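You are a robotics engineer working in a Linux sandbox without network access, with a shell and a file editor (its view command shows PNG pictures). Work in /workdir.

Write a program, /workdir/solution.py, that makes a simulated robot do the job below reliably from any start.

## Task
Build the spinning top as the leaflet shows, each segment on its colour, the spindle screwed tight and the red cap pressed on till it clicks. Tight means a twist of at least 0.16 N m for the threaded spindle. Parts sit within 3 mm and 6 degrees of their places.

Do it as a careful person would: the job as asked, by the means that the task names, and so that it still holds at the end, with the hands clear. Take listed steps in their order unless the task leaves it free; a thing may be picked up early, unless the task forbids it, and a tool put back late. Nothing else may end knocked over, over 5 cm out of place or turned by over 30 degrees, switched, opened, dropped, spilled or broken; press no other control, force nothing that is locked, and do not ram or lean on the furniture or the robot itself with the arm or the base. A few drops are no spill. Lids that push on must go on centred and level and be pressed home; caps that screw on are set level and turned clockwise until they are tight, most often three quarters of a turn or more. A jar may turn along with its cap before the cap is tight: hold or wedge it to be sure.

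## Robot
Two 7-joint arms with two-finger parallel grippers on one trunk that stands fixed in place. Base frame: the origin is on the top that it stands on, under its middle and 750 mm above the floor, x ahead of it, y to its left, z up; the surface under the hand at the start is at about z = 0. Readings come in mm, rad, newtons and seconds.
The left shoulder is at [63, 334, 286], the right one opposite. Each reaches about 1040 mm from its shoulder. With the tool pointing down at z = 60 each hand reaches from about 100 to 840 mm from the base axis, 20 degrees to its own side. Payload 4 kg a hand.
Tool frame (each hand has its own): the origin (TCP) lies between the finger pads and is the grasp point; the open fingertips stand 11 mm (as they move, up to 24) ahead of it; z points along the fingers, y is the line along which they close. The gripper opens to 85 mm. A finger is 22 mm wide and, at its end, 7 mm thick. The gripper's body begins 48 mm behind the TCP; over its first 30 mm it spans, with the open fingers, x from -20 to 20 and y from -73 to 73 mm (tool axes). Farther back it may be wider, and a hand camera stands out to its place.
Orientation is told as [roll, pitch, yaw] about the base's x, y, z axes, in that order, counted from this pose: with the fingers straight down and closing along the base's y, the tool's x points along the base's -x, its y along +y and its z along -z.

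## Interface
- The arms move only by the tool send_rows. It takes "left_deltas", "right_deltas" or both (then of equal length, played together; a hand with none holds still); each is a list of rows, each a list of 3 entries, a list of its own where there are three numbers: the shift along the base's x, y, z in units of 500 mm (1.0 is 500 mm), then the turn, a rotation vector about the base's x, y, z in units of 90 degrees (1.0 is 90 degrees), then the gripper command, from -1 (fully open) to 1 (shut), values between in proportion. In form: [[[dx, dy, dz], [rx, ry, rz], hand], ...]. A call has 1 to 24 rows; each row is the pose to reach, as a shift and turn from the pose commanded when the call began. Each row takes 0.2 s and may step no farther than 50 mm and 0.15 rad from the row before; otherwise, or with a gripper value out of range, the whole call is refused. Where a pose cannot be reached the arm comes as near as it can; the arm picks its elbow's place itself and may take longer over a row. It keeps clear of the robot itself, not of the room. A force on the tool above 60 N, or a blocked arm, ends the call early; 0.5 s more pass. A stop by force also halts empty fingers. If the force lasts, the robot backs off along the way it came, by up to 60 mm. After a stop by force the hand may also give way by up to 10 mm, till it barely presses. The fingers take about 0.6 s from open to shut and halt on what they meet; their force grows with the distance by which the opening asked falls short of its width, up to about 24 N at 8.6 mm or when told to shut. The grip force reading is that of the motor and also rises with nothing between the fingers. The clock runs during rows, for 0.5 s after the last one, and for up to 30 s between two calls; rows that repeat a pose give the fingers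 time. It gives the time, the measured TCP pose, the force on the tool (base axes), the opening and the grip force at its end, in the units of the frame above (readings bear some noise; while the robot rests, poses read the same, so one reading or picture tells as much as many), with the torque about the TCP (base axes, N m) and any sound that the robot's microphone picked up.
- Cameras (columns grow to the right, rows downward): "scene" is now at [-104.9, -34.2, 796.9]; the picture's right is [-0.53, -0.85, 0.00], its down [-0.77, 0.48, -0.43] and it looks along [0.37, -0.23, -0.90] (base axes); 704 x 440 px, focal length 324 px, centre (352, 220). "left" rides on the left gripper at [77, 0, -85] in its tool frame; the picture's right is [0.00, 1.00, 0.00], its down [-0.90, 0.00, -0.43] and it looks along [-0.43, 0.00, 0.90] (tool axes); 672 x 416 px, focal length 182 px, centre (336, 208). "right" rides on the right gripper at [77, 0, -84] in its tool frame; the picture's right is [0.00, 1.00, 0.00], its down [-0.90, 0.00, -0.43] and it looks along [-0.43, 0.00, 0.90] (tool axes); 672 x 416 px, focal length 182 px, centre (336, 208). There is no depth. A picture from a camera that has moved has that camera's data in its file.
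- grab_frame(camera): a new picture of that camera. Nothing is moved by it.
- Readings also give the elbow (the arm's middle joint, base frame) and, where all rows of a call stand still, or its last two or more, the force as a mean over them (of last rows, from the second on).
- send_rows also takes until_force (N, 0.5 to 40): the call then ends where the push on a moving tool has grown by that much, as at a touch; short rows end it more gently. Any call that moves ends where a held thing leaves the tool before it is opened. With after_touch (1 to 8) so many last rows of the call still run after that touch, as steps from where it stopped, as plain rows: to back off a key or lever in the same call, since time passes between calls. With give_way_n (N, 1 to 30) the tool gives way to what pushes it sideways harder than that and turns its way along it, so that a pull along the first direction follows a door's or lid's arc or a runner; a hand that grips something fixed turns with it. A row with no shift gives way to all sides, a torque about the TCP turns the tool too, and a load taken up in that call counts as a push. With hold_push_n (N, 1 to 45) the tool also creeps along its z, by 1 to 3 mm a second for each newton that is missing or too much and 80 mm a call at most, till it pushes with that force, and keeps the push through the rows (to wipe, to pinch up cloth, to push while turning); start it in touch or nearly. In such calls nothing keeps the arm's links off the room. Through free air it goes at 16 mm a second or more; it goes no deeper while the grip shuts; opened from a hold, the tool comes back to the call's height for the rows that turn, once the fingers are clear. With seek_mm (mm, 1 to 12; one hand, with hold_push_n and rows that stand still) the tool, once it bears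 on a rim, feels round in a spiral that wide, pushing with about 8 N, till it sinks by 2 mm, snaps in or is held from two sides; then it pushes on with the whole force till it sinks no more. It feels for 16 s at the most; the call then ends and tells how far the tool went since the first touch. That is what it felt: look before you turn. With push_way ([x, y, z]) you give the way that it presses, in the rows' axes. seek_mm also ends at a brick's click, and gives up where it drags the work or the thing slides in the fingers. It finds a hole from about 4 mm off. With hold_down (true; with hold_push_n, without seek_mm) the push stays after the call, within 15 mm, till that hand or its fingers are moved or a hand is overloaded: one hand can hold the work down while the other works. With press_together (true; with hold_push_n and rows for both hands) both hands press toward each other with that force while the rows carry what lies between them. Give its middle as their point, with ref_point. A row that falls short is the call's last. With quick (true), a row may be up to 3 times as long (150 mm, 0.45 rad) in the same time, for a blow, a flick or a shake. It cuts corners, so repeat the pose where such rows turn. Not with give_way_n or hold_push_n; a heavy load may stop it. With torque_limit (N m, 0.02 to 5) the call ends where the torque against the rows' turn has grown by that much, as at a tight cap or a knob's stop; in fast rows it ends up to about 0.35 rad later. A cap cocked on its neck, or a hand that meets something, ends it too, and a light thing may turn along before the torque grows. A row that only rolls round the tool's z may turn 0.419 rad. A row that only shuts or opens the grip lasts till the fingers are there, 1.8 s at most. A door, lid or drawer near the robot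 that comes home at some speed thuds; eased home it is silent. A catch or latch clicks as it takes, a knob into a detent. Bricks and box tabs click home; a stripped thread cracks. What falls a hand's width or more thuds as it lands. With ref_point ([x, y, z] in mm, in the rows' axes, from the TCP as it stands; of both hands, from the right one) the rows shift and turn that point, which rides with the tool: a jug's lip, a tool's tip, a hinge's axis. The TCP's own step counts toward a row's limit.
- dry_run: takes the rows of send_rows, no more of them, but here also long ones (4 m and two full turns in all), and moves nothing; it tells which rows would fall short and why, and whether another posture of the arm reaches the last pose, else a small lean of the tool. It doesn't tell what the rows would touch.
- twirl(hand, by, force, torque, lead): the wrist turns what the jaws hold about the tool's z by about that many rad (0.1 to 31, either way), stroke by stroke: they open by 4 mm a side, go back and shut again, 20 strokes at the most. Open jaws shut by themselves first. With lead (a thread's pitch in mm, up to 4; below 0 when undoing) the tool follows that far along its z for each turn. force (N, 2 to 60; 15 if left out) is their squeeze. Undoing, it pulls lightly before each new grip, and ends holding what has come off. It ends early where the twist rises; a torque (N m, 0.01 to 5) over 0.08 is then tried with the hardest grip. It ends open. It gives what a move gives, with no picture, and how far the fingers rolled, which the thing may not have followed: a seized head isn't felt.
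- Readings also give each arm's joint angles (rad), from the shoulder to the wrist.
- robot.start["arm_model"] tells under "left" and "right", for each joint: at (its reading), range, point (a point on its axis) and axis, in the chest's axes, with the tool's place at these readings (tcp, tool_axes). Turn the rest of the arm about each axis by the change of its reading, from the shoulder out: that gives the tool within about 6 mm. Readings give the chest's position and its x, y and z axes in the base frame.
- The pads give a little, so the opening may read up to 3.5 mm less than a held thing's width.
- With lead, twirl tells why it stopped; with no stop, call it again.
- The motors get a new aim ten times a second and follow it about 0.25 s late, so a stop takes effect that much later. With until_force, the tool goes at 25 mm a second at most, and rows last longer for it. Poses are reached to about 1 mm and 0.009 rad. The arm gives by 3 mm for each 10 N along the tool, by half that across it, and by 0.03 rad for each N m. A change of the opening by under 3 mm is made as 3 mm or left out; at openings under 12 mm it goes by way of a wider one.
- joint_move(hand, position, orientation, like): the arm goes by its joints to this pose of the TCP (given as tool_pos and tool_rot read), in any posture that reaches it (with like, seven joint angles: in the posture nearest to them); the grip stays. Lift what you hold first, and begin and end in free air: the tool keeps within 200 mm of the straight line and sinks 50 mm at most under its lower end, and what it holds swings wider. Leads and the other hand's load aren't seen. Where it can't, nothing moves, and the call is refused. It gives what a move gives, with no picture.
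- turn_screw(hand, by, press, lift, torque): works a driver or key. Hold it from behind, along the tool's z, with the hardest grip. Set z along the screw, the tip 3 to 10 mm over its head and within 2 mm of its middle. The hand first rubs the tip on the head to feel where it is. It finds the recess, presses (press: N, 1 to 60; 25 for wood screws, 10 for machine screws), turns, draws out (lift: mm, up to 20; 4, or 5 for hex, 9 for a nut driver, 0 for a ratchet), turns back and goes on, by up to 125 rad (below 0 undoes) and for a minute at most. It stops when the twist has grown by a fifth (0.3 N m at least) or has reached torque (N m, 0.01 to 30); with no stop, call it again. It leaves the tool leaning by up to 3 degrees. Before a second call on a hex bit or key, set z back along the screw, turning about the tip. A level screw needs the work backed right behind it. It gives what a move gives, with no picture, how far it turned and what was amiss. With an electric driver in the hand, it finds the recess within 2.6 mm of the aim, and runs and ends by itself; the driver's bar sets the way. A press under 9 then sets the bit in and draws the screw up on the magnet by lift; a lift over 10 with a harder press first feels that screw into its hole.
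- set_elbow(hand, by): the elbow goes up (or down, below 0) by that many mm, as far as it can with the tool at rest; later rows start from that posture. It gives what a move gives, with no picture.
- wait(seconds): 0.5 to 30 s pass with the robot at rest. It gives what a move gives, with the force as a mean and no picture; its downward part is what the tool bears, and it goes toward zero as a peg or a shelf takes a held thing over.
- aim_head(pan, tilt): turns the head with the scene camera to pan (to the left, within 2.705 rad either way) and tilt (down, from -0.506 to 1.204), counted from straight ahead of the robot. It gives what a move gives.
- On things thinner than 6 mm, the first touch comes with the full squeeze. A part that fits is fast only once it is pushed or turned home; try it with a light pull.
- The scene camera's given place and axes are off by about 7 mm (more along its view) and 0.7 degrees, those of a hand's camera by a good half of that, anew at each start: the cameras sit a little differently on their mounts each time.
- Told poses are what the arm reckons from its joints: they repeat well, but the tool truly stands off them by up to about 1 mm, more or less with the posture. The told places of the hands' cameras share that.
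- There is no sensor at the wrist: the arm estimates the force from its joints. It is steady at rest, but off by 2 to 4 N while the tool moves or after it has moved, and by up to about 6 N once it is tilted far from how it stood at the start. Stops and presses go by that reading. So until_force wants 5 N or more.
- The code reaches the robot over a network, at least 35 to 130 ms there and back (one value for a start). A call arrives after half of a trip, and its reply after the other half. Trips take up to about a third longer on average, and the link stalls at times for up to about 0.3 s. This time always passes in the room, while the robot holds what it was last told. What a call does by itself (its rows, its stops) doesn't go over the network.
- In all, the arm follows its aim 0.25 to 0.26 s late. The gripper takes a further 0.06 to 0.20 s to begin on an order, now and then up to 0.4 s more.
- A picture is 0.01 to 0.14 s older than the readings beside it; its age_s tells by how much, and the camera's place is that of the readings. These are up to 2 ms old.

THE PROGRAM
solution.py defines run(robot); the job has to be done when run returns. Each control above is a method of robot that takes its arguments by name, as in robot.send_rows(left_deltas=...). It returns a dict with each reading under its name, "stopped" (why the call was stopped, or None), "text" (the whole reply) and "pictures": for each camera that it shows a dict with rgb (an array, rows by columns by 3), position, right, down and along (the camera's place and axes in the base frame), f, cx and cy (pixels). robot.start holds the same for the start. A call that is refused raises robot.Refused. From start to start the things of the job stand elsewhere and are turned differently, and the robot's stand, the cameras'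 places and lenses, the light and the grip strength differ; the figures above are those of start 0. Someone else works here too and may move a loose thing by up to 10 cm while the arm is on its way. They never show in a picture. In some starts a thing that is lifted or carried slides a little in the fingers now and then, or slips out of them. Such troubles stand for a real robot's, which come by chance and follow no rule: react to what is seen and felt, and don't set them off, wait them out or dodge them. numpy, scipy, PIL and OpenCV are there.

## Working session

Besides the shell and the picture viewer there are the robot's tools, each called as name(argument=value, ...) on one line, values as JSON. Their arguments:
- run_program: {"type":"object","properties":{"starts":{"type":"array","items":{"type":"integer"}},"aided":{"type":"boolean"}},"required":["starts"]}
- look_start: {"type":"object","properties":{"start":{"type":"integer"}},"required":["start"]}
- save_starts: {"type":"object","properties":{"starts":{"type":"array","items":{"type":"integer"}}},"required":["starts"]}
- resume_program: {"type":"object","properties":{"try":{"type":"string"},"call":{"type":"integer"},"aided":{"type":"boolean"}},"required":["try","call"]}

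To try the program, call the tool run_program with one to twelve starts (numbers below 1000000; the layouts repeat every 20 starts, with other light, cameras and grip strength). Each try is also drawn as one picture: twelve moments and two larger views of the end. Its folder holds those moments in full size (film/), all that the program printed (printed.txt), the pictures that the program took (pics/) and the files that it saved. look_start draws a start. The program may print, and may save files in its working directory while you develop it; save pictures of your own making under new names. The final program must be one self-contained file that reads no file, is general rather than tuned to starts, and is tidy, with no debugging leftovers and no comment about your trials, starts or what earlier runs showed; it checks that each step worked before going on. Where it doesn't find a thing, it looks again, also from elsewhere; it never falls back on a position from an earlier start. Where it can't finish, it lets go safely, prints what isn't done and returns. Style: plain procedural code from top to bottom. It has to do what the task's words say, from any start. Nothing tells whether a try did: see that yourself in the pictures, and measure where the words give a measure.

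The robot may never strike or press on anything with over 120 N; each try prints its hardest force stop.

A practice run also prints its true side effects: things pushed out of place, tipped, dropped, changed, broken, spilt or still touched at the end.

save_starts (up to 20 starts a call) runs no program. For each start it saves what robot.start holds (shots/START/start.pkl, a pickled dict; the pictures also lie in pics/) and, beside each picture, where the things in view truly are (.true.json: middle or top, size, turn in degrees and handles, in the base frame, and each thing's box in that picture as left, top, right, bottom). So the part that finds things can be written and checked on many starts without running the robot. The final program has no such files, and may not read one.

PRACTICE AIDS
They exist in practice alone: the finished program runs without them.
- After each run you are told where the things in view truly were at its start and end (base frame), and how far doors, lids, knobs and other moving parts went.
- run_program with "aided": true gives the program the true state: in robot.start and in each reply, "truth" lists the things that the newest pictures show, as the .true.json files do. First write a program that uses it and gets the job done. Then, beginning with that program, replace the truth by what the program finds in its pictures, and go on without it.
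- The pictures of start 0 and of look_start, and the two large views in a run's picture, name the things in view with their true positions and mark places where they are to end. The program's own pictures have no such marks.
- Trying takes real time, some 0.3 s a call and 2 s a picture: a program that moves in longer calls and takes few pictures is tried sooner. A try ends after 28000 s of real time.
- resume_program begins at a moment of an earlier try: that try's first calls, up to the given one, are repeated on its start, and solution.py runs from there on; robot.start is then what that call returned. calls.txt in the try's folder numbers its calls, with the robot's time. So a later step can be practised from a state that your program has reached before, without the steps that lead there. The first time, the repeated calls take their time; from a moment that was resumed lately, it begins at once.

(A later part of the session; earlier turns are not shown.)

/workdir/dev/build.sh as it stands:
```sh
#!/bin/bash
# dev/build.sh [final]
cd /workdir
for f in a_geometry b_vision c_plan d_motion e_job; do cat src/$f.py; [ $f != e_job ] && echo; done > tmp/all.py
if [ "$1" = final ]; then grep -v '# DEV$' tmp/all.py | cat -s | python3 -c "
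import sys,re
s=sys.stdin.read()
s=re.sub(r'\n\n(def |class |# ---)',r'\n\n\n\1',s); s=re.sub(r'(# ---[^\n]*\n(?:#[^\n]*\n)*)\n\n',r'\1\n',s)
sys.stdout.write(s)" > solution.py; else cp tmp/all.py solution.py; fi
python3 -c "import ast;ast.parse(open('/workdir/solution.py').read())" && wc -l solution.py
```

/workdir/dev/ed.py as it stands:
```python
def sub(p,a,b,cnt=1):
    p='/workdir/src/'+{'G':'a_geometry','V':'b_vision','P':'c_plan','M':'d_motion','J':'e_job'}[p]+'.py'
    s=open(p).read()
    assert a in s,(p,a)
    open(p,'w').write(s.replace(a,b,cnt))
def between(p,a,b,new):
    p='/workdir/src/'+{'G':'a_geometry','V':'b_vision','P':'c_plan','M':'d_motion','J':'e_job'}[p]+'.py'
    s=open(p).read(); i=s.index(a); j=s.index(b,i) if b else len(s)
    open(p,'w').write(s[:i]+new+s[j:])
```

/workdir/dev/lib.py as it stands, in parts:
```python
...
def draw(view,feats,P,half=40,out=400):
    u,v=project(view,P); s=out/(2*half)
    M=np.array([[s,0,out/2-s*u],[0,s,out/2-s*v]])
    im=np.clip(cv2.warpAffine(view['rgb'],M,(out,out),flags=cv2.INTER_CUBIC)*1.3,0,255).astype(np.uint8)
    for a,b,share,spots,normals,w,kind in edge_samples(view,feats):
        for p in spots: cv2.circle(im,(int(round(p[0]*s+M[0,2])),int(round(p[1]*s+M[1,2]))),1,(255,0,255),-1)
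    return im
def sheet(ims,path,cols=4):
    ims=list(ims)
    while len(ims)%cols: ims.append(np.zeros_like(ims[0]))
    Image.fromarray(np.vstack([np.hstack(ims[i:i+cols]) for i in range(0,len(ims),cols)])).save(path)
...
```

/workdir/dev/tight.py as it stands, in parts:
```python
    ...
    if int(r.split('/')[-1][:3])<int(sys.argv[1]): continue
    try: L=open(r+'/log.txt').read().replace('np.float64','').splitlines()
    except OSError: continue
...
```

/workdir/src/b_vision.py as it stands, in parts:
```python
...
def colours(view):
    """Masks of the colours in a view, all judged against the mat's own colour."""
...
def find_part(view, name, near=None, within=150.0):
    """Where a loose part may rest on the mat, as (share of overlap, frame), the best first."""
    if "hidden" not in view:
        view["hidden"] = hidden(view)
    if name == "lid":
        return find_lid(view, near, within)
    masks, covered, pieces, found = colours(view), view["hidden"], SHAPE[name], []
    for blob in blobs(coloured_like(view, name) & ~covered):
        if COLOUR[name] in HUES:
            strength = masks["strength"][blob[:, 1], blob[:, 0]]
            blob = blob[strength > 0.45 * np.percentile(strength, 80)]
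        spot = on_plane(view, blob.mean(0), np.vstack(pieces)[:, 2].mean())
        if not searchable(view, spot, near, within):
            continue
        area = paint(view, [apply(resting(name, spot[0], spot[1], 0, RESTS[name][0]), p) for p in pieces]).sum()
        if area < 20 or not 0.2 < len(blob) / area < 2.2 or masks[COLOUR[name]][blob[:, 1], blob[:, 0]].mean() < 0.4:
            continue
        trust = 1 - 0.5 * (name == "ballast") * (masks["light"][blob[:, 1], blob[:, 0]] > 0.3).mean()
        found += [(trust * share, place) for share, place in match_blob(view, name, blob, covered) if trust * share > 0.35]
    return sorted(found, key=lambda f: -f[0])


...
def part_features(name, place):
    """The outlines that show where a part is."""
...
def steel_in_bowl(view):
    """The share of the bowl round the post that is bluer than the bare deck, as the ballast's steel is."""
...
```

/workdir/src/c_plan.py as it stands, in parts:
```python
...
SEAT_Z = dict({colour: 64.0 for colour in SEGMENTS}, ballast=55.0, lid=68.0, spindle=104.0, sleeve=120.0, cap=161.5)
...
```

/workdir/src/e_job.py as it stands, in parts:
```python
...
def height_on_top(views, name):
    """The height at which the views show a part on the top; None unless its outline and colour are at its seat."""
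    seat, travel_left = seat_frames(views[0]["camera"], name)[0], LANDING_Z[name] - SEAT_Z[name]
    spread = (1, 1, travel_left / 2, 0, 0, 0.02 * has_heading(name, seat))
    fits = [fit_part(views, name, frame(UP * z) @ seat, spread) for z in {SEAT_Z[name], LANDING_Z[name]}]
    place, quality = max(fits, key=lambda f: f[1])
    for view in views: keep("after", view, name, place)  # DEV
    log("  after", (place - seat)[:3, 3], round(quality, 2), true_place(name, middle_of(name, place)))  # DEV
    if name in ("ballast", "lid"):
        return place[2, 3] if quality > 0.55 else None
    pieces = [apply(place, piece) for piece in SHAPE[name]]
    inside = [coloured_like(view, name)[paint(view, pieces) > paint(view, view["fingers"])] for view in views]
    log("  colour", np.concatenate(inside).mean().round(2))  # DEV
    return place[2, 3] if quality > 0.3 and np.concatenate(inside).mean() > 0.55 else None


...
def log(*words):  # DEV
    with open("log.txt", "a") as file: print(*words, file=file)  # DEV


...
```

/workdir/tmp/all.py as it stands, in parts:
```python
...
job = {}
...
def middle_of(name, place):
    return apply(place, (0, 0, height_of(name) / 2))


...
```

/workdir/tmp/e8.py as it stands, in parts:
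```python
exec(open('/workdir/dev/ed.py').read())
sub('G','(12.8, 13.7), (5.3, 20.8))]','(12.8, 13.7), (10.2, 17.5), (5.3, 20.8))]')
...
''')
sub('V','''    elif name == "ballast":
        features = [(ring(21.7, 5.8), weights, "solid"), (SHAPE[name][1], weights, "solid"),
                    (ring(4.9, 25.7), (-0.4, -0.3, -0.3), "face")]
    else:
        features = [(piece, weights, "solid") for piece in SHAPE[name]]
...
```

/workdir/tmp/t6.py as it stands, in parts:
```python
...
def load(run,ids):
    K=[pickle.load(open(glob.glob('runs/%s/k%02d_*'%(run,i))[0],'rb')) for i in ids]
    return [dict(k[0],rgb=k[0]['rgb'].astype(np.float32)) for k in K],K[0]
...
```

```bash
cd /workdir && python3 - <<'EOF'
exec(open('/workdir/dev/ed.py').read())
sub('J','''    seat, travel_left = seat_frames''','''    if name == "ballast":
        log("  steel", [steel_in_bowl(view).round(2) for view in views])  # DEV
        return SEAT_Z[name] if np.mean([steel_in_bowl(view) for view in views]) > 0.72 else None
    seat, travel_left = seat_frames''')
sub('J','''    if name in ("ballast", "lid"):
        return place[2, 3] if quality > 0.55 else None''','''    if name == "lid":
        return place[2, 3] if quality > 0.5 else None''')
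sub('J','''quality > 0.3 and np.concatenate(inside).mean() > 0.55''','''quality > 0.3 and np.concatenate(inside).mean() > 0.5''')
EOF
dev/build.sh; cat dev/sum.py | head -40
```

```text
1875 solution.py
# sum.py run-prefix : one line per try from its log
import sys,glob,re
for r in sorted(glob.glob('/workdir/runs/%s_*'%sys.argv[1]),key=lambda r:int(r.split('start')[-1])):
    try: L=open(r+'/log.txt').read().splitlines()
    except OSError: continue
    plans=[l.split()[1] for l in L if l.startswith('plan')]
    tw=[re.search(r'\[\((-?[\d.]+), ([\d.]+)\)',l) for l in L if l.startswith('  twirl')]
    print(r.split('/')[-1],'plans',len(plans),'seek',sum('  seek' in l for l in L),'over',sum('  over' in l for l in L),'slid',sum('SLID' in l for l in L),'dry',sum('  dry' in l for l in L),'tips',sum('  tips' in l for l in L),
      'twirl',[m.group(1) if m else '-' for m in tw],'heard',sorted(set(re.findall(r"'heard', '([^']*)'",'\n'.join(L)))),[l[8:] for l in L if l.startswith('SETBACK')])
```

run_program(starts=[212,213,214,215,216,217,218,219,200,201,202,203], aided=true)

```text
start 212: the program ran to its end; ended at 941 s after 525 calls; force stops 0; side effects: none; picture: runs/033_start212/film.png
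truly, at the start (base frame, mm): ballast weight middle [371.0, 123.0, 13.0], turned 5.0 degrees; colour segment middle [382.0, 285.0, 10.0], turned 71.0 degrees; colour segment middle [377.0, 429.0, 10.0], turned 58.0 degrees; colour segment middle [193.0, 297.0, 10.0], turned 15.0 degrees; dome lid middle [287.0, -141.0, 18.0], turned -93.0 degrees; grip sleeve middle [200.0, -281.0, 19.0], turned -117.0 degrees; threaded spindle middle [368.0, -357.0, 10.0], turned 134.0 degrees; end cap middle [288.0, -258.0, 11.0], turned 106.0 degrees; leaflet middle [576.0, -9.0, 133.0], turned -101.0 degrees; spinning top body middle [293.0, 10.0, 62.0], turned -90.0 degrees
truly, at the end (base frame, mm): ballast weight middle [293.0, 10.0, 68.0], turned 133.0 degrees; colour segment middle [292.0, -20.0, 74.0], turned -91.0 degrees; colour segment middle [319.0, 25.0, 74.0], turned 28.0 degrees; colour segment middle [267.0, 26.0, 74.0], turned 149.0 degrees; dome lid middle [293.0, 10.0, 86.0], turned 29.0 degrees; grip sleeve middle [294.0, 10.0, 139.0], turned -27.0 degrees; threaded spindle middle [293.0, 10.0, 137.0], turned -78.0 degrees; end cap middle [293.0, 10.0, 172.0], turned -139.0 degrees; wafer cone middle [387.0, -732.0, 49.0], turned -90.0 degrees; wafer rim middle [277.0, -715.0, 9.0], turned -98.0 degrees; wafer cone middle [387.0, -800.0, 49.0], turned -90.0 degrees
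Setback: the ballast slipped out of the fingers
Setback: the sleeve slipped out of the fingers
The top is built.

start 213: the program ran to its end; ended at 777 s after 397 calls; force stops 0; side effects: none; picture: runs/033_start213/film.png
truly, at the start (base frame, mm): ballast weight middle [322.0, 76.0, 13.0], turned 96.0 degrees; colour segment middle [390.0, 188.0, 10.0], turned 90.0 degrees; colour segment middle [113.0, 105.0, 10.0], turned -98.0 degrees; colour segment middle [140.0, -26.0, 10.0], turned -62.0 degrees; dome lid middle [289.0, -425.0, 18.0], turned -101.0 degrees; threaded spindle middle [131.0, -240.0, 10.0], turned -123.0 degrees; end cap middle [259.0, -282.0, 11.0], turned 29.0 degrees; leaflet middle [533.0, -141.0, 133.0], turned -91.0 degrees; spinning top body middle [293.0, -90.0, 62.0], turned -90.0 degrees
truly, at the end (base frame, mm): ballast weight middle [293.0, -90.0, 68.0], turned -147.0 degrees; colour segment middle [293.0, -119.0, 74.0], turned -92.0 degrees; colour segment middle [320.0, -76.0, 74.0], turned 29.0 degrees; colour segment middle [268.0, -75.0, 75.0], turned 148.0 degrees; dome lid middle [293.0, -90.0, 86.0], turned 88.0 degrees; grip sleeve middle [293.0, -90.0, 139.0], turned 20.0 degrees; threaded spindle middle [293.0, -90.0, 137.0], turned 28.0 degrees; end cap middle [293.0, -90.0, 172.0], turned 151.0 degrees
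The top is built.

start 214: the program ran to its end; ended at 724 s after 360 calls; force stops 0; side effects: none; picture: runs/033_start214/film.png
truly, at the start (base frame, mm): ballast weight middle [315.0, 250.0, 13.0], turned -173.0 degrees; colour segment middle [190.0, 302.0, 10.0], turned 157.0 degrees; colour segment middle [343.0, 453.0, 10.0], turned 35.0 degrees; colour segment middle [388.0, 136.0, 10.0], turned 10.0 degrees; dome lid middle [312.0, -82.0, 18.0], turned -42.0 degrees; grip sleeve middle [188.0, 156.0, 19.0], turned 143.0 degrees; threaded spindle middle [180.0, -176.0, 10.0], turned 131.0 degrees; end cap middle [491.0, -169.0, 11.0], turned 142.0 degrees; spinning top body middle [293.0, 110.0, 62.0], turned -90.0 degrees; leaflet middle [565.0, 154.0, 133.0], turned -95.0 degrees
truly, at the end (base frame, mm): ballast weight middle [293.0, 110.0, 69.0], turned -73.0 degrees; colour segment middle [292.0, 80.0, 75.0], turned -92.0 degrees; colour segment middle [320.0, 124.0, 75.0], turned 28.0 degrees; colour segment middle [268.0, 126.0, 75.0], turned 148.0 degrees; dome lid middle [293.0, 110.0, 86.0], turned 88.0 degrees; grip sleeve middle [292.0, 110.0, 139.0], turned 25.0 degrees; threaded spindle middle [293.0, 110.0, 137.0], turned 47.0 degrees; end cap middle [293.0, 110.0, 172.0], turned -47.0 degrees; wafer cone middle [387.0, -632.0, 49.0], turned -90.0 degrees; wafer rim middle [277.0, -615.0, 9.0], turned -98.0 degrees; wafer cone middle [387.0, -700.0, 49.0], turned -90.0 degrees; wooden cone stand middle [387.0, -700.0, 33.0], turned -90.0 degrees; wafer cone middle [387.0, -768.0, 49.0], turned -90.0 degrees
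The top is built.

start 215: the program ran to its end; ended at 850 s after 426 calls; force stops 0; side effects: none; picture: runs/033_start215/film.png
truly, at the start (base frame, mm): ballast weight middle [359.0, 59.0, 13.0], turned 103.0 degrees; colour segment middle [371.0, 471.0, 10.0], turned 124.0 degrees; colour segment middle [169.0, 303.0, 10.0], turned -129.0 degrees; dome lid middle [146.0, -6.0, 18.0], turned -12.0 degrees; grip sleeve middle [248.0, -218.0, 19.0], turned -96.0 degrees; threaded spindle middle [255.0, 88.0, 10.0], turned -129.0 degrees; end cap middle [333.0, -186.0, 11.0], turned -56.0 degrees; spinning top body middle [293.0, 210.0, 62.0], turned -90.0 degrees; leaflet middle [558.0, 178.0, 133.0], turned -83.0 degrees
truly, at the end (base frame, mm): colour segment middle [292.0, 180.0, 74.0], turned -91.0 degrees; colour segment middle [320.0, 225.0, 74.0], turned 29.0 degrees; colour segment middle [268.0, 226.0, 74.0], turned 149.0 degrees; dome lid middle [293.0, 210.0, 86.0], turned 89.0 degrees; grip sleeve middle [293.0, 210.0, 139.0], turned 54.0 degrees; threaded spindle middle [293.0, 210.0, 137.0], turned 9.0 degrees; end cap middle [293.0, 210.0, 172.0], turned 147.0 degrees; wafer cone middle [387.0, -532.0, 49.0], turned -90.0 degrees; wafer cone middle [387.0, -600.0, 49.0], turned -90.0 degrees; wafer cone middle [387.0, -668.0, 49.0], turned -90.0 degrees; wafer rim middle [277.0, -515.0, 9.0], turned -98.0 degrees; wooden cone stand middle [387.0, -600.0, 33.0], turned -90.0 degrees
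Setback: the cap slipped out of the fingers
The top is built.

start 216: the program ran to its end; ended at 846 s after 433 calls; force stops 0; side effects: none; picture: runs/033_start216/film.png
truly, at the start (base frame, mm): ballast weight middle [190.0, 384.0, 13.0], turned 61.0 degrees; colour segment middle [172.0, 236.0, 10.0], turned -43.0 degrees; colour segment middle [526.0, 326.0, 10.0], turned -74.0 degrees; colour segment middle [370.0, 227.0, 10.0], turned 163.0 degrees; dome lid middle [376.0, -400.0, 18.0], turned -57.0 degrees; grip sleeve middle [187.0, -154.0, 19.0], turned 176.0 degrees; threaded spindle middle [292.0, -206.0, 10.0], turned -54.0 degrees; end cap middle [222.0, -211.0, 11.0], turned -95.0 degrees; leaflet middle [568.0, -18.0, 133.0], turned -93.0 degrees; spinning top body middle [293.0, 10.0, 62.0], turned -90.0 degrees
truly, at the end (base frame, mm): ballast weight middle [293.0, 10.0, 68.0], turned 104.0 degrees; colour segment middle [293.0, -20.0, 74.0], turned -90.0 degrees; colour segment middle [318.0, 25.0, 74.0], turned 30.0 degrees; colour segment middle [267.0, 25.0, 74.0], turned 150.0 degrees; dome lid middle [293.0, 10.0, 86.0], turned 90.0 degrees; grip sleeve middle [293.0, 9.0, 139.0], turned -168.0 degrees; threaded spindle middle [293.0, 10.0, 137.0], turned 56.0 degrees; end cap middle [293.0, 10.0, 172.0], turned 32.0 degrees; wafer cone middle [387.0, -732.0, 49.0], turned -90.0 degrees; wafer rim middle [277.0, -715.0, 9.0], turned -98.0 degrees; wafer cone middle [387.0, -800.0, 49.0], turned -90.0 degrees
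Setback: the ballast slipped out of the fingers
The top is built.

start 217: the program ran to its end; ended at 784 s after 392 calls; force stops 0; side effects: none; picture: runs/033_start217/film.png
truly, at the start (base frame, mm): ballast weight middle [297.0, 347.0, 13.0], turned 32.0 degrees; colour segment middle [111.0, 153.0, 10.0], turned 112.0 degrees; colour segment middle [319.0, 503.0, 10.0], turned -92.0 degrees; colour segment middle [238.0, 228.0, 10.0], turned 10.0 degrees; dome lid middle [190.0, -192.0, 18.0], turned -36.0 degrees; grip sleeve middle [305.0, -123.0, 19.0], turned -91.0 degrees; threaded spindle middle [352.0, -248.0, 10.0], turned -16.0 degrees; end cap middle [134.0, -18.0, 11.0], turned -16.0 degrees; leaflet middle [530.0, 92.0, 133.0], turned -71.0 degrees; spinning top body middle [293.0, 110.0, 62.0], turned -90.0 degrees
truly, at the end (base frame, mm): ballast weight middle [293.0, 110.0, 68.0], turned -64.0 degrees; colour segment middle [292.0, 81.0, 74.0], turned -92.0 degrees; colour segment middle [319.0, 125.0, 75.0], turned 28.0 degrees; colour segment middle [268.0, 126.0, 75.0], turned 148.0 degrees; dome lid middle [293.0, 110.0, 86.0], turned 28.0 degrees; grip sleeve middle [293.0, 109.0, 139.0], turned 38.0 degrees; threaded spindle middle [293.0, 110.0, 137.0], turned 61.0 degrees; end cap middle [293.0, 110.0, 172.0], turned -26.0 degrees; wafer cone middle [387.0, -632.0, 49.0], turned -90.0 degrees; wafer rim middle [277.0, -615.0, 9.0], turned -98.0 degrees; wafer cone middle [387.0, -700.0, 49.0], turned -90.0 degrees; wooden cone stand middle [387.0, -700.0, 33.0], turned -90.0 degrees; wafer cone middle [387.0, -768.0, 49.0], turned -90.0 degrees
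The top is built.

start 218: the program ran to its end; ended at 712 s after 356 calls; force stops 0; side effects: none; picture: runs/033_start218/film.png
truly, at the start (base frame, mm): ballast weight middle [224.0, 96.0, 13.0], turned -137.0 degrees; colour segment middle [177.0, 192.0, 10.0], turned 2.0 degrees; colour segment middle [396.0, 231.0, 10.0], turned 136.0 degrees; colour segment middle [351.0, 123.0, 10.0], turned 155.0 degrees; dome lid middle [71.0, -166.0, 18.0], turned -28.0 degrees; grip sleeve middle [278.0, -157.0, 19.0], turned 70.0 degrees; threaded spindle middle [482.0, -400.0, 10.0], turned -33.0 degrees; end cap middle [333.0, -313.0, 11.0], turned 137.0 degrees; leaflet middle [553.0, 54.0, 133.0], turned -91.0 degrees; spinning top body middle [293.0, -40.0, 62.0], turned -90.0 degrees
truly, at the end (base frame, mm): ballast weight middle [293.0, -40.0, 69.0], turned 92.0 degrees; colour segment middle [291.0, -70.0, 75.0], turned -92.0 degrees; colour segment middle [319.0, -26.0, 75.0], turned 27.0 degrees; colour segment middle [268.0, -24.0, 75.0], turned 147.0 degrees; dome lid middle [293.0, -40.0, 87.0], turned 148.0 degrees; grip sleeve middle [293.0, -40.0, 139.0], turned 118.0 degrees; threaded spindle middle [293.0, -40.0, 137.0], turned 37.0 degrees; end cap middle [293.0, -40.0, 172.0], turned -28.0 degrees; wafer cone middle [387.0, -782.0, 49.0], turned -90.0 degrees; wafer rim middle [277.0, -765.0, 9.0], turned -98.0 degrees
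The top is built.

start 219: the program ran to its end; ended at 804 s after 395 calls; force stops 0; side effects: none; picture: runs/033_start219/film.png
truly, at the start (base frame, mm): ballast weight middle [370.0, -145.0, 13.0], turned 52.0 degrees; colour segment middle [449.0, 408.0, 10.0], turned 111.0 degrees; colour segment middle [402.0, 24.0, 10.0], turned 179.0 degrees; colour segment middle [303.0, 168.0, 10.0], turned 94.0 degrees; dome lid middle [61.0, -114.0, 18.0], turned 177.0 degrees; grip sleeve middle [275.0, -411.0, 19.0], turned -20.0 degrees; threaded spindle middle [242.0, -111.0, 10.0], turned 161.0 degrees; end cap middle [159.0, -254.0, 11.0], turned 65.0 degrees; spinning top body middle [293.0, 10.0, 62.0], turned -90.0 degrees; leaflet middle [536.0, 99.0, 133.0], turned -91.0 degrees
truly, at the end (base frame, mm): ballast weight middle [293.0, 10.0, 68.0], turned -148.0 degrees; colour segment middle [292.0, -19.0, 74.0], turned -92.0 degrees; colour segment middle [320.0, 24.0, 74.0], turned 28.0 degrees; colour segment middle [268.0, 26.0, 75.0], turned 148.0 degrees; dome lid middle [293.0, 10.0, 86.0], turned -92.0 degrees; grip sleeve middle [292.0, 10.0, 139.0], turned -152.0 degrees; threaded spindle middle [293.0, 10.0, 137.0], turned 37.0 degrees; end cap middle [293.0, 10.0, 172.0], turned 5.0 degrees; wafer cone middle [387.0, -732.0, 49.0], turned -90.0 degrees; wafer rim middle [277.0, -715.0, 9.0], turned -98.0 degrees; wafer cone middle [387.0, -800.0, 49.0], turned -90.0 degrees
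The top is built.

start 200: the program ran to its end; ended at 822 s after 438 calls; force stops 0; side effects: none; picture: runs/033_start200/film.png
truly, at the start (base frame, mm): ballast weight middle [348.0, -49.0, 13.0], turned 8.0 degrees; colour segment middle [109.0, 35.0, 10.0], turned 129.0 degrees; colour segment middle [283.0, 63.0, 10.0], turned 38.0 degrees; colour segment middle [93.0, -158.0, 10.0], turned 132.0 degrees; dome lid middle [347.0, -358.0, 18.0], turned 121.0 degrees; grip sleeve middle [179.0, -634.0, 19.0], turned -9.0 degrees; threaded spindle middle [487.0, -425.0, 10.0], turned -148.0 degrees; end cap middle [239.0, -639.0, 11.0], turned 13.0 degrees; leaflet middle [550.0, -92.0, 133.0], turned -88.0 degrees; spinning top body middle [293.0, -190.0, 62.0], turned -90.0 degrees
truly, at the end (base frame, mm): ballast weight middle [293.0, -191.0, 68.0], turned 129.0 degrees; colour segment middle [293.0, -220.0, 74.0], turned -89.0 degrees; colour segment middle [319.0, -175.0, 74.0], turned 30.0 degrees; colour segment middle [267.0, -175.0, 74.0], turned 151.0 degrees; dome lid middle [293.0, -190.0, 86.0], turned -90.0 degrees; grip sleeve middle [294.0, -190.0, 139.0], turned 41.0 degrees; threaded spindle middle [293.0, -190.0, 137.0], turned -77.0 degrees; end cap middle [293.0, -190.0, 172.0], turned -113.0 degrees
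Setback: the cap is not where it was seen
The top is built.

start 201: the program ran to its end; ended at 730 s after 371 calls; force stops 0; side effects: none; picture: runs/033_start201/film.png
truly, at the start (base frame, mm): ballast weight middle [259.0, 285.0, 13.0], turned -94.0 degrees; colour segment middle [343.0, 124.0, 10.0], turned 68.0 degrees; colour segment middle [353.0, 206.0, 10.0], turned 100.0 degrees; colour segment middle [79.0, 75.0, 10.0], turned 80.0 degrees; dome lid middle [249.0, -194.0, 18.0], turned -48.0 degrees; grip sleeve middle [186.0, 37.0, 19.0], turned -27.0 degrees; threaded spindle middle [419.0, -372.0, 10.0], turned -29.0 degrees; end cap middle [186.0, -395.0, 11.0], turned -60.0 degrees; leaflet middle [550.0, -47.0, 133.0], turned -85.0 degrees; spinning top body middle [293.0, -40.0, 62.0], turned -90.0 degrees
truly, at the end (base frame, mm): ballast weight middle [293.0, -39.0, 68.0], turned 136.0 degrees; colour segment middle [292.0, -70.0, 74.0], turned -91.0 degrees; colour segment middle [320.0, -25.0, 74.0], turned 29.0 degrees; colour segment middle [268.0, -24.0, 74.0], turned 149.0 degrees; dome lid middle [293.0, -40.0, 86.0], turned 89.0 degrees; grip sleeve middle [293.0, -39.0, 139.0], turned -158.0 degrees; threaded spindle middle [293.0, -40.0, 137.0], turned 63.0 degrees; end cap middle [293.0, -40.0, 172.0], turned 58.0 degrees; wafer cone middle [387.0, -782.0, 49.0], turned -90.0 degrees; wafer rim middle [277.0, -765.0, 9.0], turned -98.0 degrees
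The top is built.

start 202: the program ran to its end; ended at 740 s after 370 calls; force stops 0; side effects: none; picture: runs/033_start202/film.png
truly, at the start (base frame, mm): ballast weight middle [387.0, 185.0, 13.0], turned -157.0 degrees; colour segment middle [422.0, 286.0, 10.0], turned 49.0 degrees; colour segment middle [185.0, 347.0, 10.0], turned -138.0 degrees; colour segment middle [62.0, 122.0, 10.0], turned -140.0 degrees; dome lid middle [338.0, -146.0, 18.0], turned -53.0 degrees; grip sleeve middle [284.0, 114.0, 19.0], turned 18.0 degrees; threaded spindle middle [106.0, -106.0, 10.0], turned 26.0 degrees; end cap middle [366.0, -344.0, 11.0], turned 107.0 degrees; spinning top body middle [293.0, 10.0, 62.0], turned -90.0 degrees; leaflet middle [537.0, -25.0, 133.0], turned -90.0 degrees
truly, at the end (base frame, mm): ballast weight middle [293.0, 10.0, 68.0], turned -58.0 degrees; colour segment middle [294.0, -20.0, 74.0], turned -90.0 degrees; colour segment middle [319.0, 26.0, 74.0], turned 30.0 degrees; colour segment middle [267.0, 24.0, 74.0], turned 150.0 degrees; dome lid middle [293.0, 10.0, 86.0], turned 31.0 degrees; grip sleeve middle [293.0, 11.0, 139.0], turned -2.0 degrees; threaded spindle middle [293.0, 10.0, 137.0], turned 42.0 degrees; end cap middle [293.0, 10.0, 172.0], turned -37.0 degrees; wafer cone middle [387.0, -732.0, 49.0], turned -90.0 degrees; wafer rim middle [277.0, -715.0, 9.0], turned -98.0 degrees; wafer cone middle [387.0, -800.0, 49.0], turned -90.0 degrees
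The top is built.

start 203: the program ran to its end; ended at 943 s after 508 calls; force stops 0; side effects: none; picture: runs/033_start203/film.png
truly, at the start (base frame, mm): ballast weight middle [324.0, 330.0, 13.0], turned -86.0 degrees; colour segment middle [137.0, 471.0, 10.0], turned 44.0 degrees; colour segment middle [187.0, 141.0, 10.0], turned 20.0 degrees; colour segment middle [315.0, 244.0, 10.0], turned -23.0 degrees; dome lid middle [306.0, -64.0, 18.0], turned -68.0 degrees; grip sleeve middle [237.0, -177.0, 19.0], turned -92.0 degrees; threaded spindle middle [180.0, -20.0, 10.0], turned -165.0 degrees; end cap middle [171.0, -276.0, 11.0], turned 59.0 degrees; spinning top body middle [293.0, 110.0, 62.0], turned -90.0 degrees; leaflet middle [574.0, 147.0, 133.0], turned -86.0 degrees
truly, at the end (base frame, mm): ballast weight middle [293.0, 110.0, 68.0], turned -33.0 degrees; colour segment middle [293.0, 80.0, 74.0], turned -92.0 degrees; colour segment middle [320.0, 125.0, 74.0], turned 28.0 degrees; colour segment middle [268.0, 125.0, 75.0], turned 148.0 degrees; dome lid middle [293.0, 110.0, 86.0], turned -152.0 degrees; grip sleeve middle [293.0, 110.0, 139.0], turned 179.0 degrees; threaded spindle middle [293.0, 110.0, 137.0], turned 42.0 degrees; end cap middle [293.0, 110.0, 172.0], turned 38.0 degrees; wafer cone middle [387.0, -632.0, 49.0], turned -90.0 degrees; wafer rim middle [277.0, -615.0, 9.0], turned -98.0 degrees; wafer cone middle [387.0, -700.0, 49.0], turned -90.0 degrees; wooden cone stand middle [387.0, -700.0, 33.0], turned -90.0 degrees; wafer cone middle [387.0, -768.0, 49.0], turned -90.0 degrees
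Setback: the sleeve slipped out of the fingers
The top is built.
```

```bash
cd /workdir && cp -r src tmp/src_ctx8b && python3 dev/tight.py 033 2>&1 | tail -14; grep -h "  steel" runs/033_*/log.txt | tr -d '\n' | sed 's/np.float64//g'; echo; grep -h "  twirl" runs/033_*/log.txt | awk '{print $2, ($3=="None"?"ran":"stop")}' | sort | uniq -c
cat > dev/chroma.py <<'EOF'
exec(open('/workdir/dev/lib.py').read())
ims=[]
for r,pat in [(1,'left44'),(2,'left44'),(4,'right44'),(6,'left44')]:
  for f in sorted(glob.glob(f'runs/028_start{r}/k*stray{pat}.pkl'))[:2]:
    v,n,p,b=pickle.load(open(f,'rb')); v['rgb']=v['rgb'].astype(np.float32); job.update(b)
    m=colours(v); P=b['body'][v['camera']][:3,3]+(0,0,70)
    ims.append(draw(v,[],P,85,300))
    g=np.clip(128+m['blueness']*700,0,255) if n=='ballast' else np.clip(128+m['light']*200,0,255)
    ims.append(draw(dict(v,rgb=np.dstack([g]*3).astype(np.float32)/1.3),[],P,85,300))
sheet(ims,'tmp/a.png',4)
EOF
python3 dev/chroma.py
```

```text
22.0 033_start216 164 [235, 112, 10, 17, 18] 146
22.1 033_start201 171 [243, 131, 7, 15, 17] 154
22.1 033_start203 155 [219, 79, 9, 19, 21] 134
23.1 033_start200 34 [210, 59, 4, 19, 21] 13
24.4 033_start214 158 [219, 78, 9, 19, 19] 139
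28.8 033_start213 141 [246, 133, 8, 19, 22] 119
29.0 033_start212 35 [231, 97, 11, 17, 22] 13
29.9 033_start217 173 [216, 75, 6, 17, 21] 152
30.8 033_start215 124 [207, 58, 10, 18, 24] 100
31.8 033_start218 154 [245, 134, 5, 17, 25] 129
42.4 033_start202 160 [237, 109, 8, 20, 28] 132
43.9 033_start219 154 [237, 117, 14, 22, 25] 129
  steel [(0.89)]  steel [(0.93)]  steel [(0.92)]  steel [(0.94)]  steel [(0.0), (0.0), (0.01)]  steel [(0.91)]  steel [(0.84)]  steel [(0.93)]  steel [(0.94)]  steel [(0.0), (0.0), (0.02)]  steel [(0.94)]  steel [(0.92)]  steel [(0.93)]  steel [(0.92)]
     24 0.08 ran
     12 0.08 stop
     24 0.25 stop
```

View /workdir/tmp/a.png

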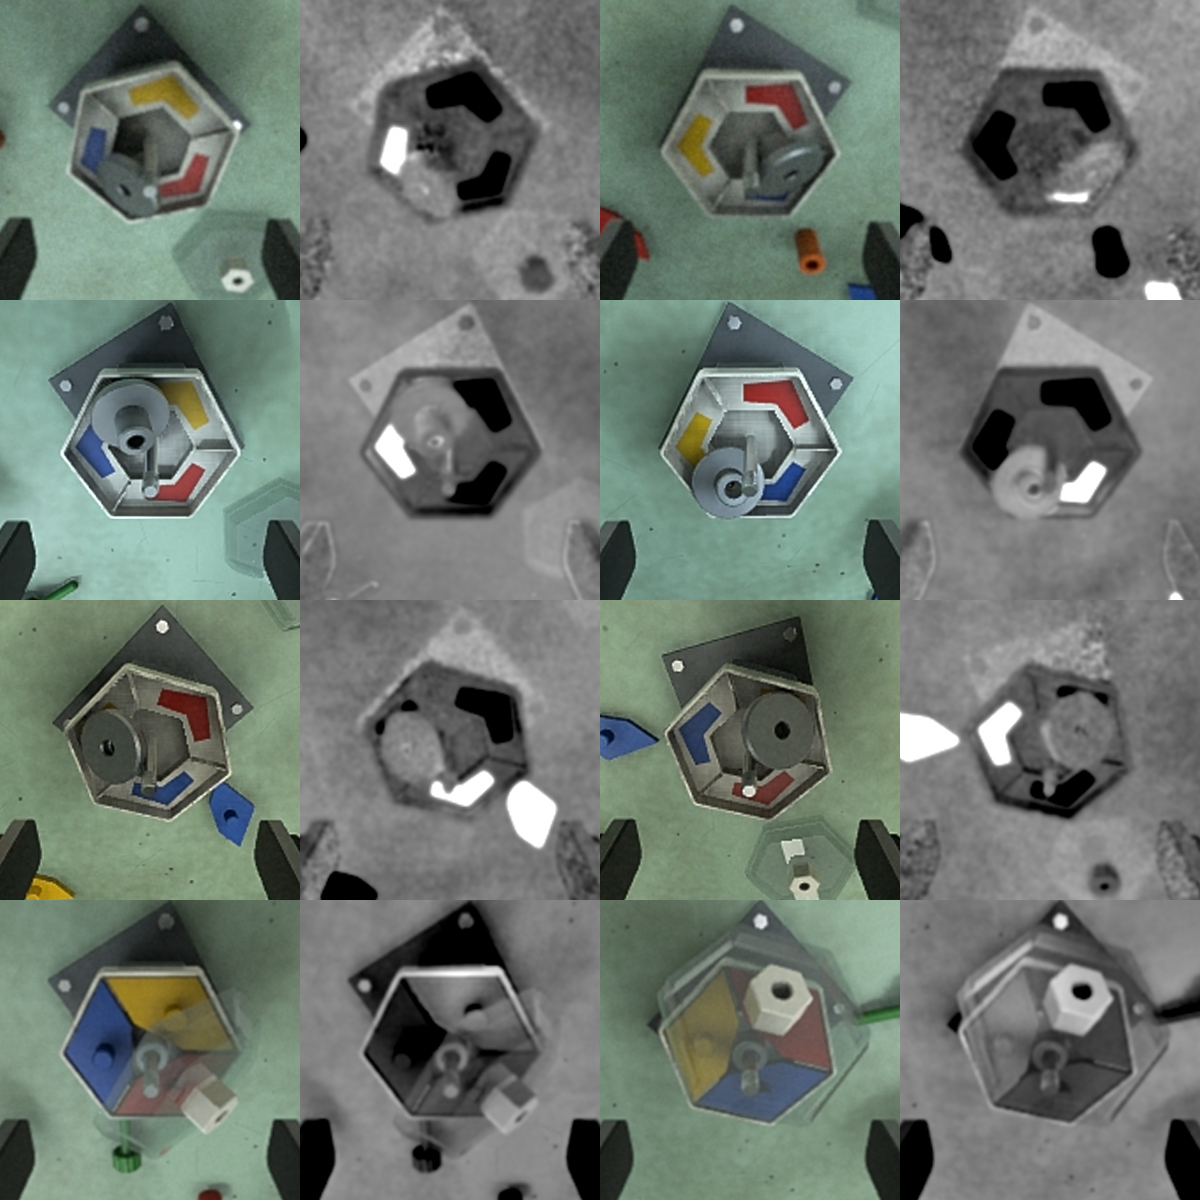

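```bash
cd /workdir && for s in 9 11 3 8; do echo == $s; awk '/HOOK/{n=NR} {a[NR]=$0} END{for(i=n;i<=NR&&i<n+26;i++)print a[i]}' runs/028_start$s/log.txt | grep -v "^    >\|  away\|  rests\|  after\|  colour" | sed 's/np.float64//g' | cut -c1-230; done; grep -n "top body\|stand" shots/0/pics/000_scene.true.json | head; python3 -c "
import json;[print(t) for t in json.load(open('/workdir/shots/0/pics/000_scene.true.json')) if 'body' in str(t) or 'lid' in str(t)]"
```

```text
== 9
  HOOK red 24.0
SETBACK the red slipped out of the fingers 158.6
search ['red'] {'lid': [164.0, -132.0], 'red': [274.0, -139.0], 'blue': [493.0, 247.0], 'yellow': [310.0, 248.0], 'sleeve': [360.0, -268.0], 'cap': [306.0, -256.0], 'spindle': [315.0, -143.0]}
  measure red 3 [] 226.2 ('TRUE', [266.0, -140.0, 14.0], -174.0, 19)
SETBACK the red is not where it was seen 226.2
  no travel left [297.1  504.6  379.7   -2.51  -0.01] [151.27 651.97 270.     4.44   0.  ] [  63.21 -105.29]
  no travel left [297.1  504.7  379.7   -2.51  -0.01] [ 20.48   6.75 270.     1.44   0.  ] [ 63.11 -27.95]
  no travel right [ 269.9  -537.1   380.7    -3.92   -0.  ] [ 20.48  -6.75 270.     4.84   0.  ] [149.45 -27.91]
  no travel left [297.4  505.2  380.4   -2.51  -0.  ] [-74.33 634.07 270.     5.14   0.  ] [ 63.01 -84.83]
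search ['red'] {'lid': [164.0, -132.0], 'blue': [495.0, 241.0], 'yellow': [302.0, 253.0], 'sleeve': [363.0, -269.0], 'cap': [307.0, -257.0], 'spindle': [324.0, -144.0]}
SETBACK the red is not to be seen 340.8
search ['red'] {'lid': [164.0, -132.0], 'red': [274.0, -139.0], 'blue': [493.0, 247.0], 'yellow': [310.0, 248.0], 'sleeve': [360.0, -268.0], 'cap': [306.0, -256.0], 'spindle': [315.0, -143.0]}
  measure red 3 [([266.38, -142.01, 19.21], 13, 139, 0.46), ([266.36, -141.98, 19.21], 13, 139, 0.45)] 396.2 ('TRUE', [266.0, -140.0, 14.0], -174.0, 19)
SETBACK no way to the red was found 396.2
== 11
  HOOK cap 58.0
SETBACK the cap slipped out of the fingers 757.4
search ['cap'] {'cap': [322.0, -148.0]}
  measure cap 3 [([320.01, -147.1, 12.8], -89, 90, 0.55), ([312.09, -151.85, 12.8], -27, 90, 0.55)] 817.7 ('TRUE', [320.0, -157.0, 14.0], -78.0, 26)
SETBACK no way to the cap was found 817.7
search ['cap'] {'cap': [321.0, -148.0]}
  measure cap 3 [([320.12, -147.21, 12.8], -89, 90, 0.59), ([320.15, -147.24, 12.8], -89, 90, 0.58)] 851.9 ('TRUE', [320.0, -157.0, 14.0], -78.0, 26)
SETBACK no way to the cap was found 851.9
search ['cap'] {'cap': [321.0, -148.0]}
  measure cap 3 [([324.42, -148.51, 12.8], -121, 90, 0.55), ([324.38, -148.47, 12.8], -121, 90, 0.55)] 886.4 ('TRUE', [320.0, -157.0, 14.0], -78.0, 26)
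SETBACK no way to the cap was found 886.4
search ['cap'] {'cap': [321.0, -148.0]}
  measure cap 3 [([324.3, -148.19, 12.8], -118, 90, 0.59), ([315.86, -148.12, 12.8], -61, 90, 0.56)] 920.4 ('TRUE', [320.0, -157.0, 14.0], -78.0, 26)
SETBACK no way to the cap was found 920.4
== 3
  HOOK ballast 82.0
SETBACK the ballast slipped out of the fingers 112.3
search ['ballast'] {'lid': [308.0, -64.0], 'blue': [309.0, 243.0], 'yellow': [183.0, 136.0], 'sleeve': [244.0, -178.0], 'spindle': [212.0, -42.0], 'cap': [178.0, -278.0], 'ballast': [309.0, 185.0], 'red': [132.0, 467.0]}
  measure ballast 3 [([326.33, 187.54, 21.16], -214, 123, 0.55), ([326.36, 187.54, 21.16], -214, 123, 0.53)] 182.9 ('TRUE', [317.0, 193.0, 14.0], -86.0, 123)
SETBACK no way to the ballast was found 182.9
search ['ballast'] {'lid': [308.0, -64.0], 'blue': [309.0, 244.0], 'yellow': [183.0, 136.0], 'sleeve': [243.0, -178.0], 'spindle': [212.0, -41.0], 'cap': [178.0, -278.0], 'red': [132.0, 467.0], 'ballast': [326.0, 188.0]}
  measure ballast 3 [([325.47, 187.24, 21.16], -215, 123, 0.64), ([325.49, 187.26, 21.16], -215, 123, 0.63)] 214.5 ('TRUE', [317.0, 193.0, 14.0], -86.0, 123)
SETBACK no way to the ballast was found 214.5
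search ['ballast'] {'lid': [308.0, -64.0], 'blue': [309.0, 244.0], 'yellow': [183.0, 137.0], 'sleeve': [243.0, -178.0], 'spindle': [212.0, -42.0], 'cap': [178.0, -278.0], 'red': [132.0, 467.0], 'ballast': [325.0, 187.0]}
  measure ballast 3 [([325.83, 186.98, 21.16], -217, 123, 0.58), ([326.13, 187.42, 21.16], -214, 123, 0.58)] 245.2 ('TRUE', [317.0, 193.0, 14.0], -86.0, 123)
SETBACK no way to the ballast was found 245.2
search ['ballast'] {'lid': [308.0, -64.0], 'blue': [309.0, 244.0], 'yellow': [183.0, 136.0], 'sleeve': [243.0, -178.0], 'spindle': [211.0, -42.0], 'cap': [178.0, -278.0], 'red': [132.0, 467.0], 'ballast': [326.0, 187.0]}
  measure ballast 3 [([325.64, 187.28, 21.16], -214, 123, 0.66), ([325.7, 187.35, 21.16], -214, 123, 0.66)] 276.2 ('TRUE', [317.0, 193.0, 14.0], -86.0, 123)
SETBACK no way to the ballast was found 276.2
search ['ballast'] {'lid': [307.0, -64.0], 'blue': [309.0, 244.0], 'yellow': [183.0, 136.0], 'sleeve': [243.0, -178.0], 'spindle': [212.0, -42.0], 'cap': [178.0, -278.0], 'red': [132.0, 467.0], 'ballast': [326.0, 187.0]}
== 8
  HOOK blue 56.0
SETBACK the blue slipped out of the fingers 741.8
search ['blue'] {'lid': [65.0, -169.0], 'blue': [262.0, 70.0], 'sleeve': [211.0, 50.0], 'spindle': [290.0, -152.0], 'cap': [289.0, -252.0]}
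  measure blue 3 [([253.44, 67.45, 16.26], -181, 124, 0.64), ([253.46, 67.47, 16.26], -181, 124, 0.63)] 821.0 ('TRUE', [265.0, 67.0, 14.0], -2.0, 129)
1:{"time_s": 0.0, "things": [{"name": "ballast weight", "centre": [348.0, -49.0, 13.0], "size": [44.0, 44.0, 26.0], "yaw": 8.0, "tilt": 0, "foot_top_z": [0.0, 26.0], "box": [263, 206, 280, 221]}, {"name": "colour segment", "centre": [109.0, 35.0, 10.0], "size": [38.0, 82.0, 20.0], "yaw": 129.0, "tilt": 0, "foot_top_z": [0.0, 20.0], "box": [269, 295, 295, 313]}, {"name": "colour segment", "centre": [283.0, 63.0, 10.0], "size": [38.0, 82.0, 20.0], "yaw": 38.0, "tilt": 0, "foot_top_z": [0.0, 20.0], "box": [236, 239, 253, 268]}, {"name": "colour segment", "centre": [93.0, -158.0, 10.0], "size": [38.0, 82.0, 20.0], "yaw": 132.0, "tilt": 0, "foot_top_z": [0.0, 20.0], "box": [340, 260, 371, 277]}, {"name": "dome lid", "centre": [347.0, -358.0, 18.0], "size": [114.0, 99.0, 36.0], "yaw": 121.0, "tilt": 0, "foot_top_z": [0.0, 36.0], "box": [347, 147, 385, 178]}, {"name": "grip sleeve", "centre": [179.0, -634.0, 19.0], "size": [22.0, 22.0, 38.0], "yaw": -9.0, "tilt": 0, "foot_top_z": [0.0, 38.0], "box": [478, 152, 484, 165]}, {"name": "threaded spindle", "centre": [487.0, -425.0, 10.0], "size": [27.0, 27.0, 66.0], "yaw": -148.0, "tilt": 100, "foot_top_z": [-11.0, 31.0], "box": [353, 110, 364, 131]}, {"name": "end cap", "centre": [239.0, -639.0, 11.0], "size": [26.0, 26.0, 21.0], "yaw": 13.0, "tilt": 0, "foot_top_z": [0.0, 21.0]}, {"name": "leaflet", "centre": [550.0, -91.0, 133.0], "size": [420.0, 193.0, 265.0], "yaw": -88.0, "tilt": 0, "foot_top_z": [0.0, 265.0], "box": [123, 37, 331, 214]}, {"name": "spinning top body", "centre": [293.0, -190.0, 62.0], "size": [106.0, 92.0, 108.0], "yaw": -90.0, "tilt": 0, "foot_top_z": [8.0, 116.0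], "box": [306, 174, 342, 211]}]}
```

```bash
cd /workdir && python3 - <<'EOF'
exec(open('/workdir/dev/lib.py').read())
ims=[]
fs=sorted(glob.glob('runs/028_start9/k*red_inspect.pkl'))[:3]+sorted(glob.glob('runs/028_start3/k*ballast_inspect.pkl'))[:3]+sorted(glob.glob('runs/028_start11/k*cap_inspect.pkl'))[:3]+sorted(glob.glob('runs/028_start8/k*blue_inspect.pkl'))[-3:]
for f in fs:
    v,n,p,b=pickle.load(open(f,'rb')); v['rgb']=v['rgb'].astype(np.float32)
    im=draw(v,part_features(n,p),middle_of(n,p),90,350); cv2.putText(im,f[7:],(4,14),0,.4,(255,255,0)); ims.append(im)
print(len(ims)); sheet(ims,'tmp/a.png',3)
EOF
```

```text
12
```

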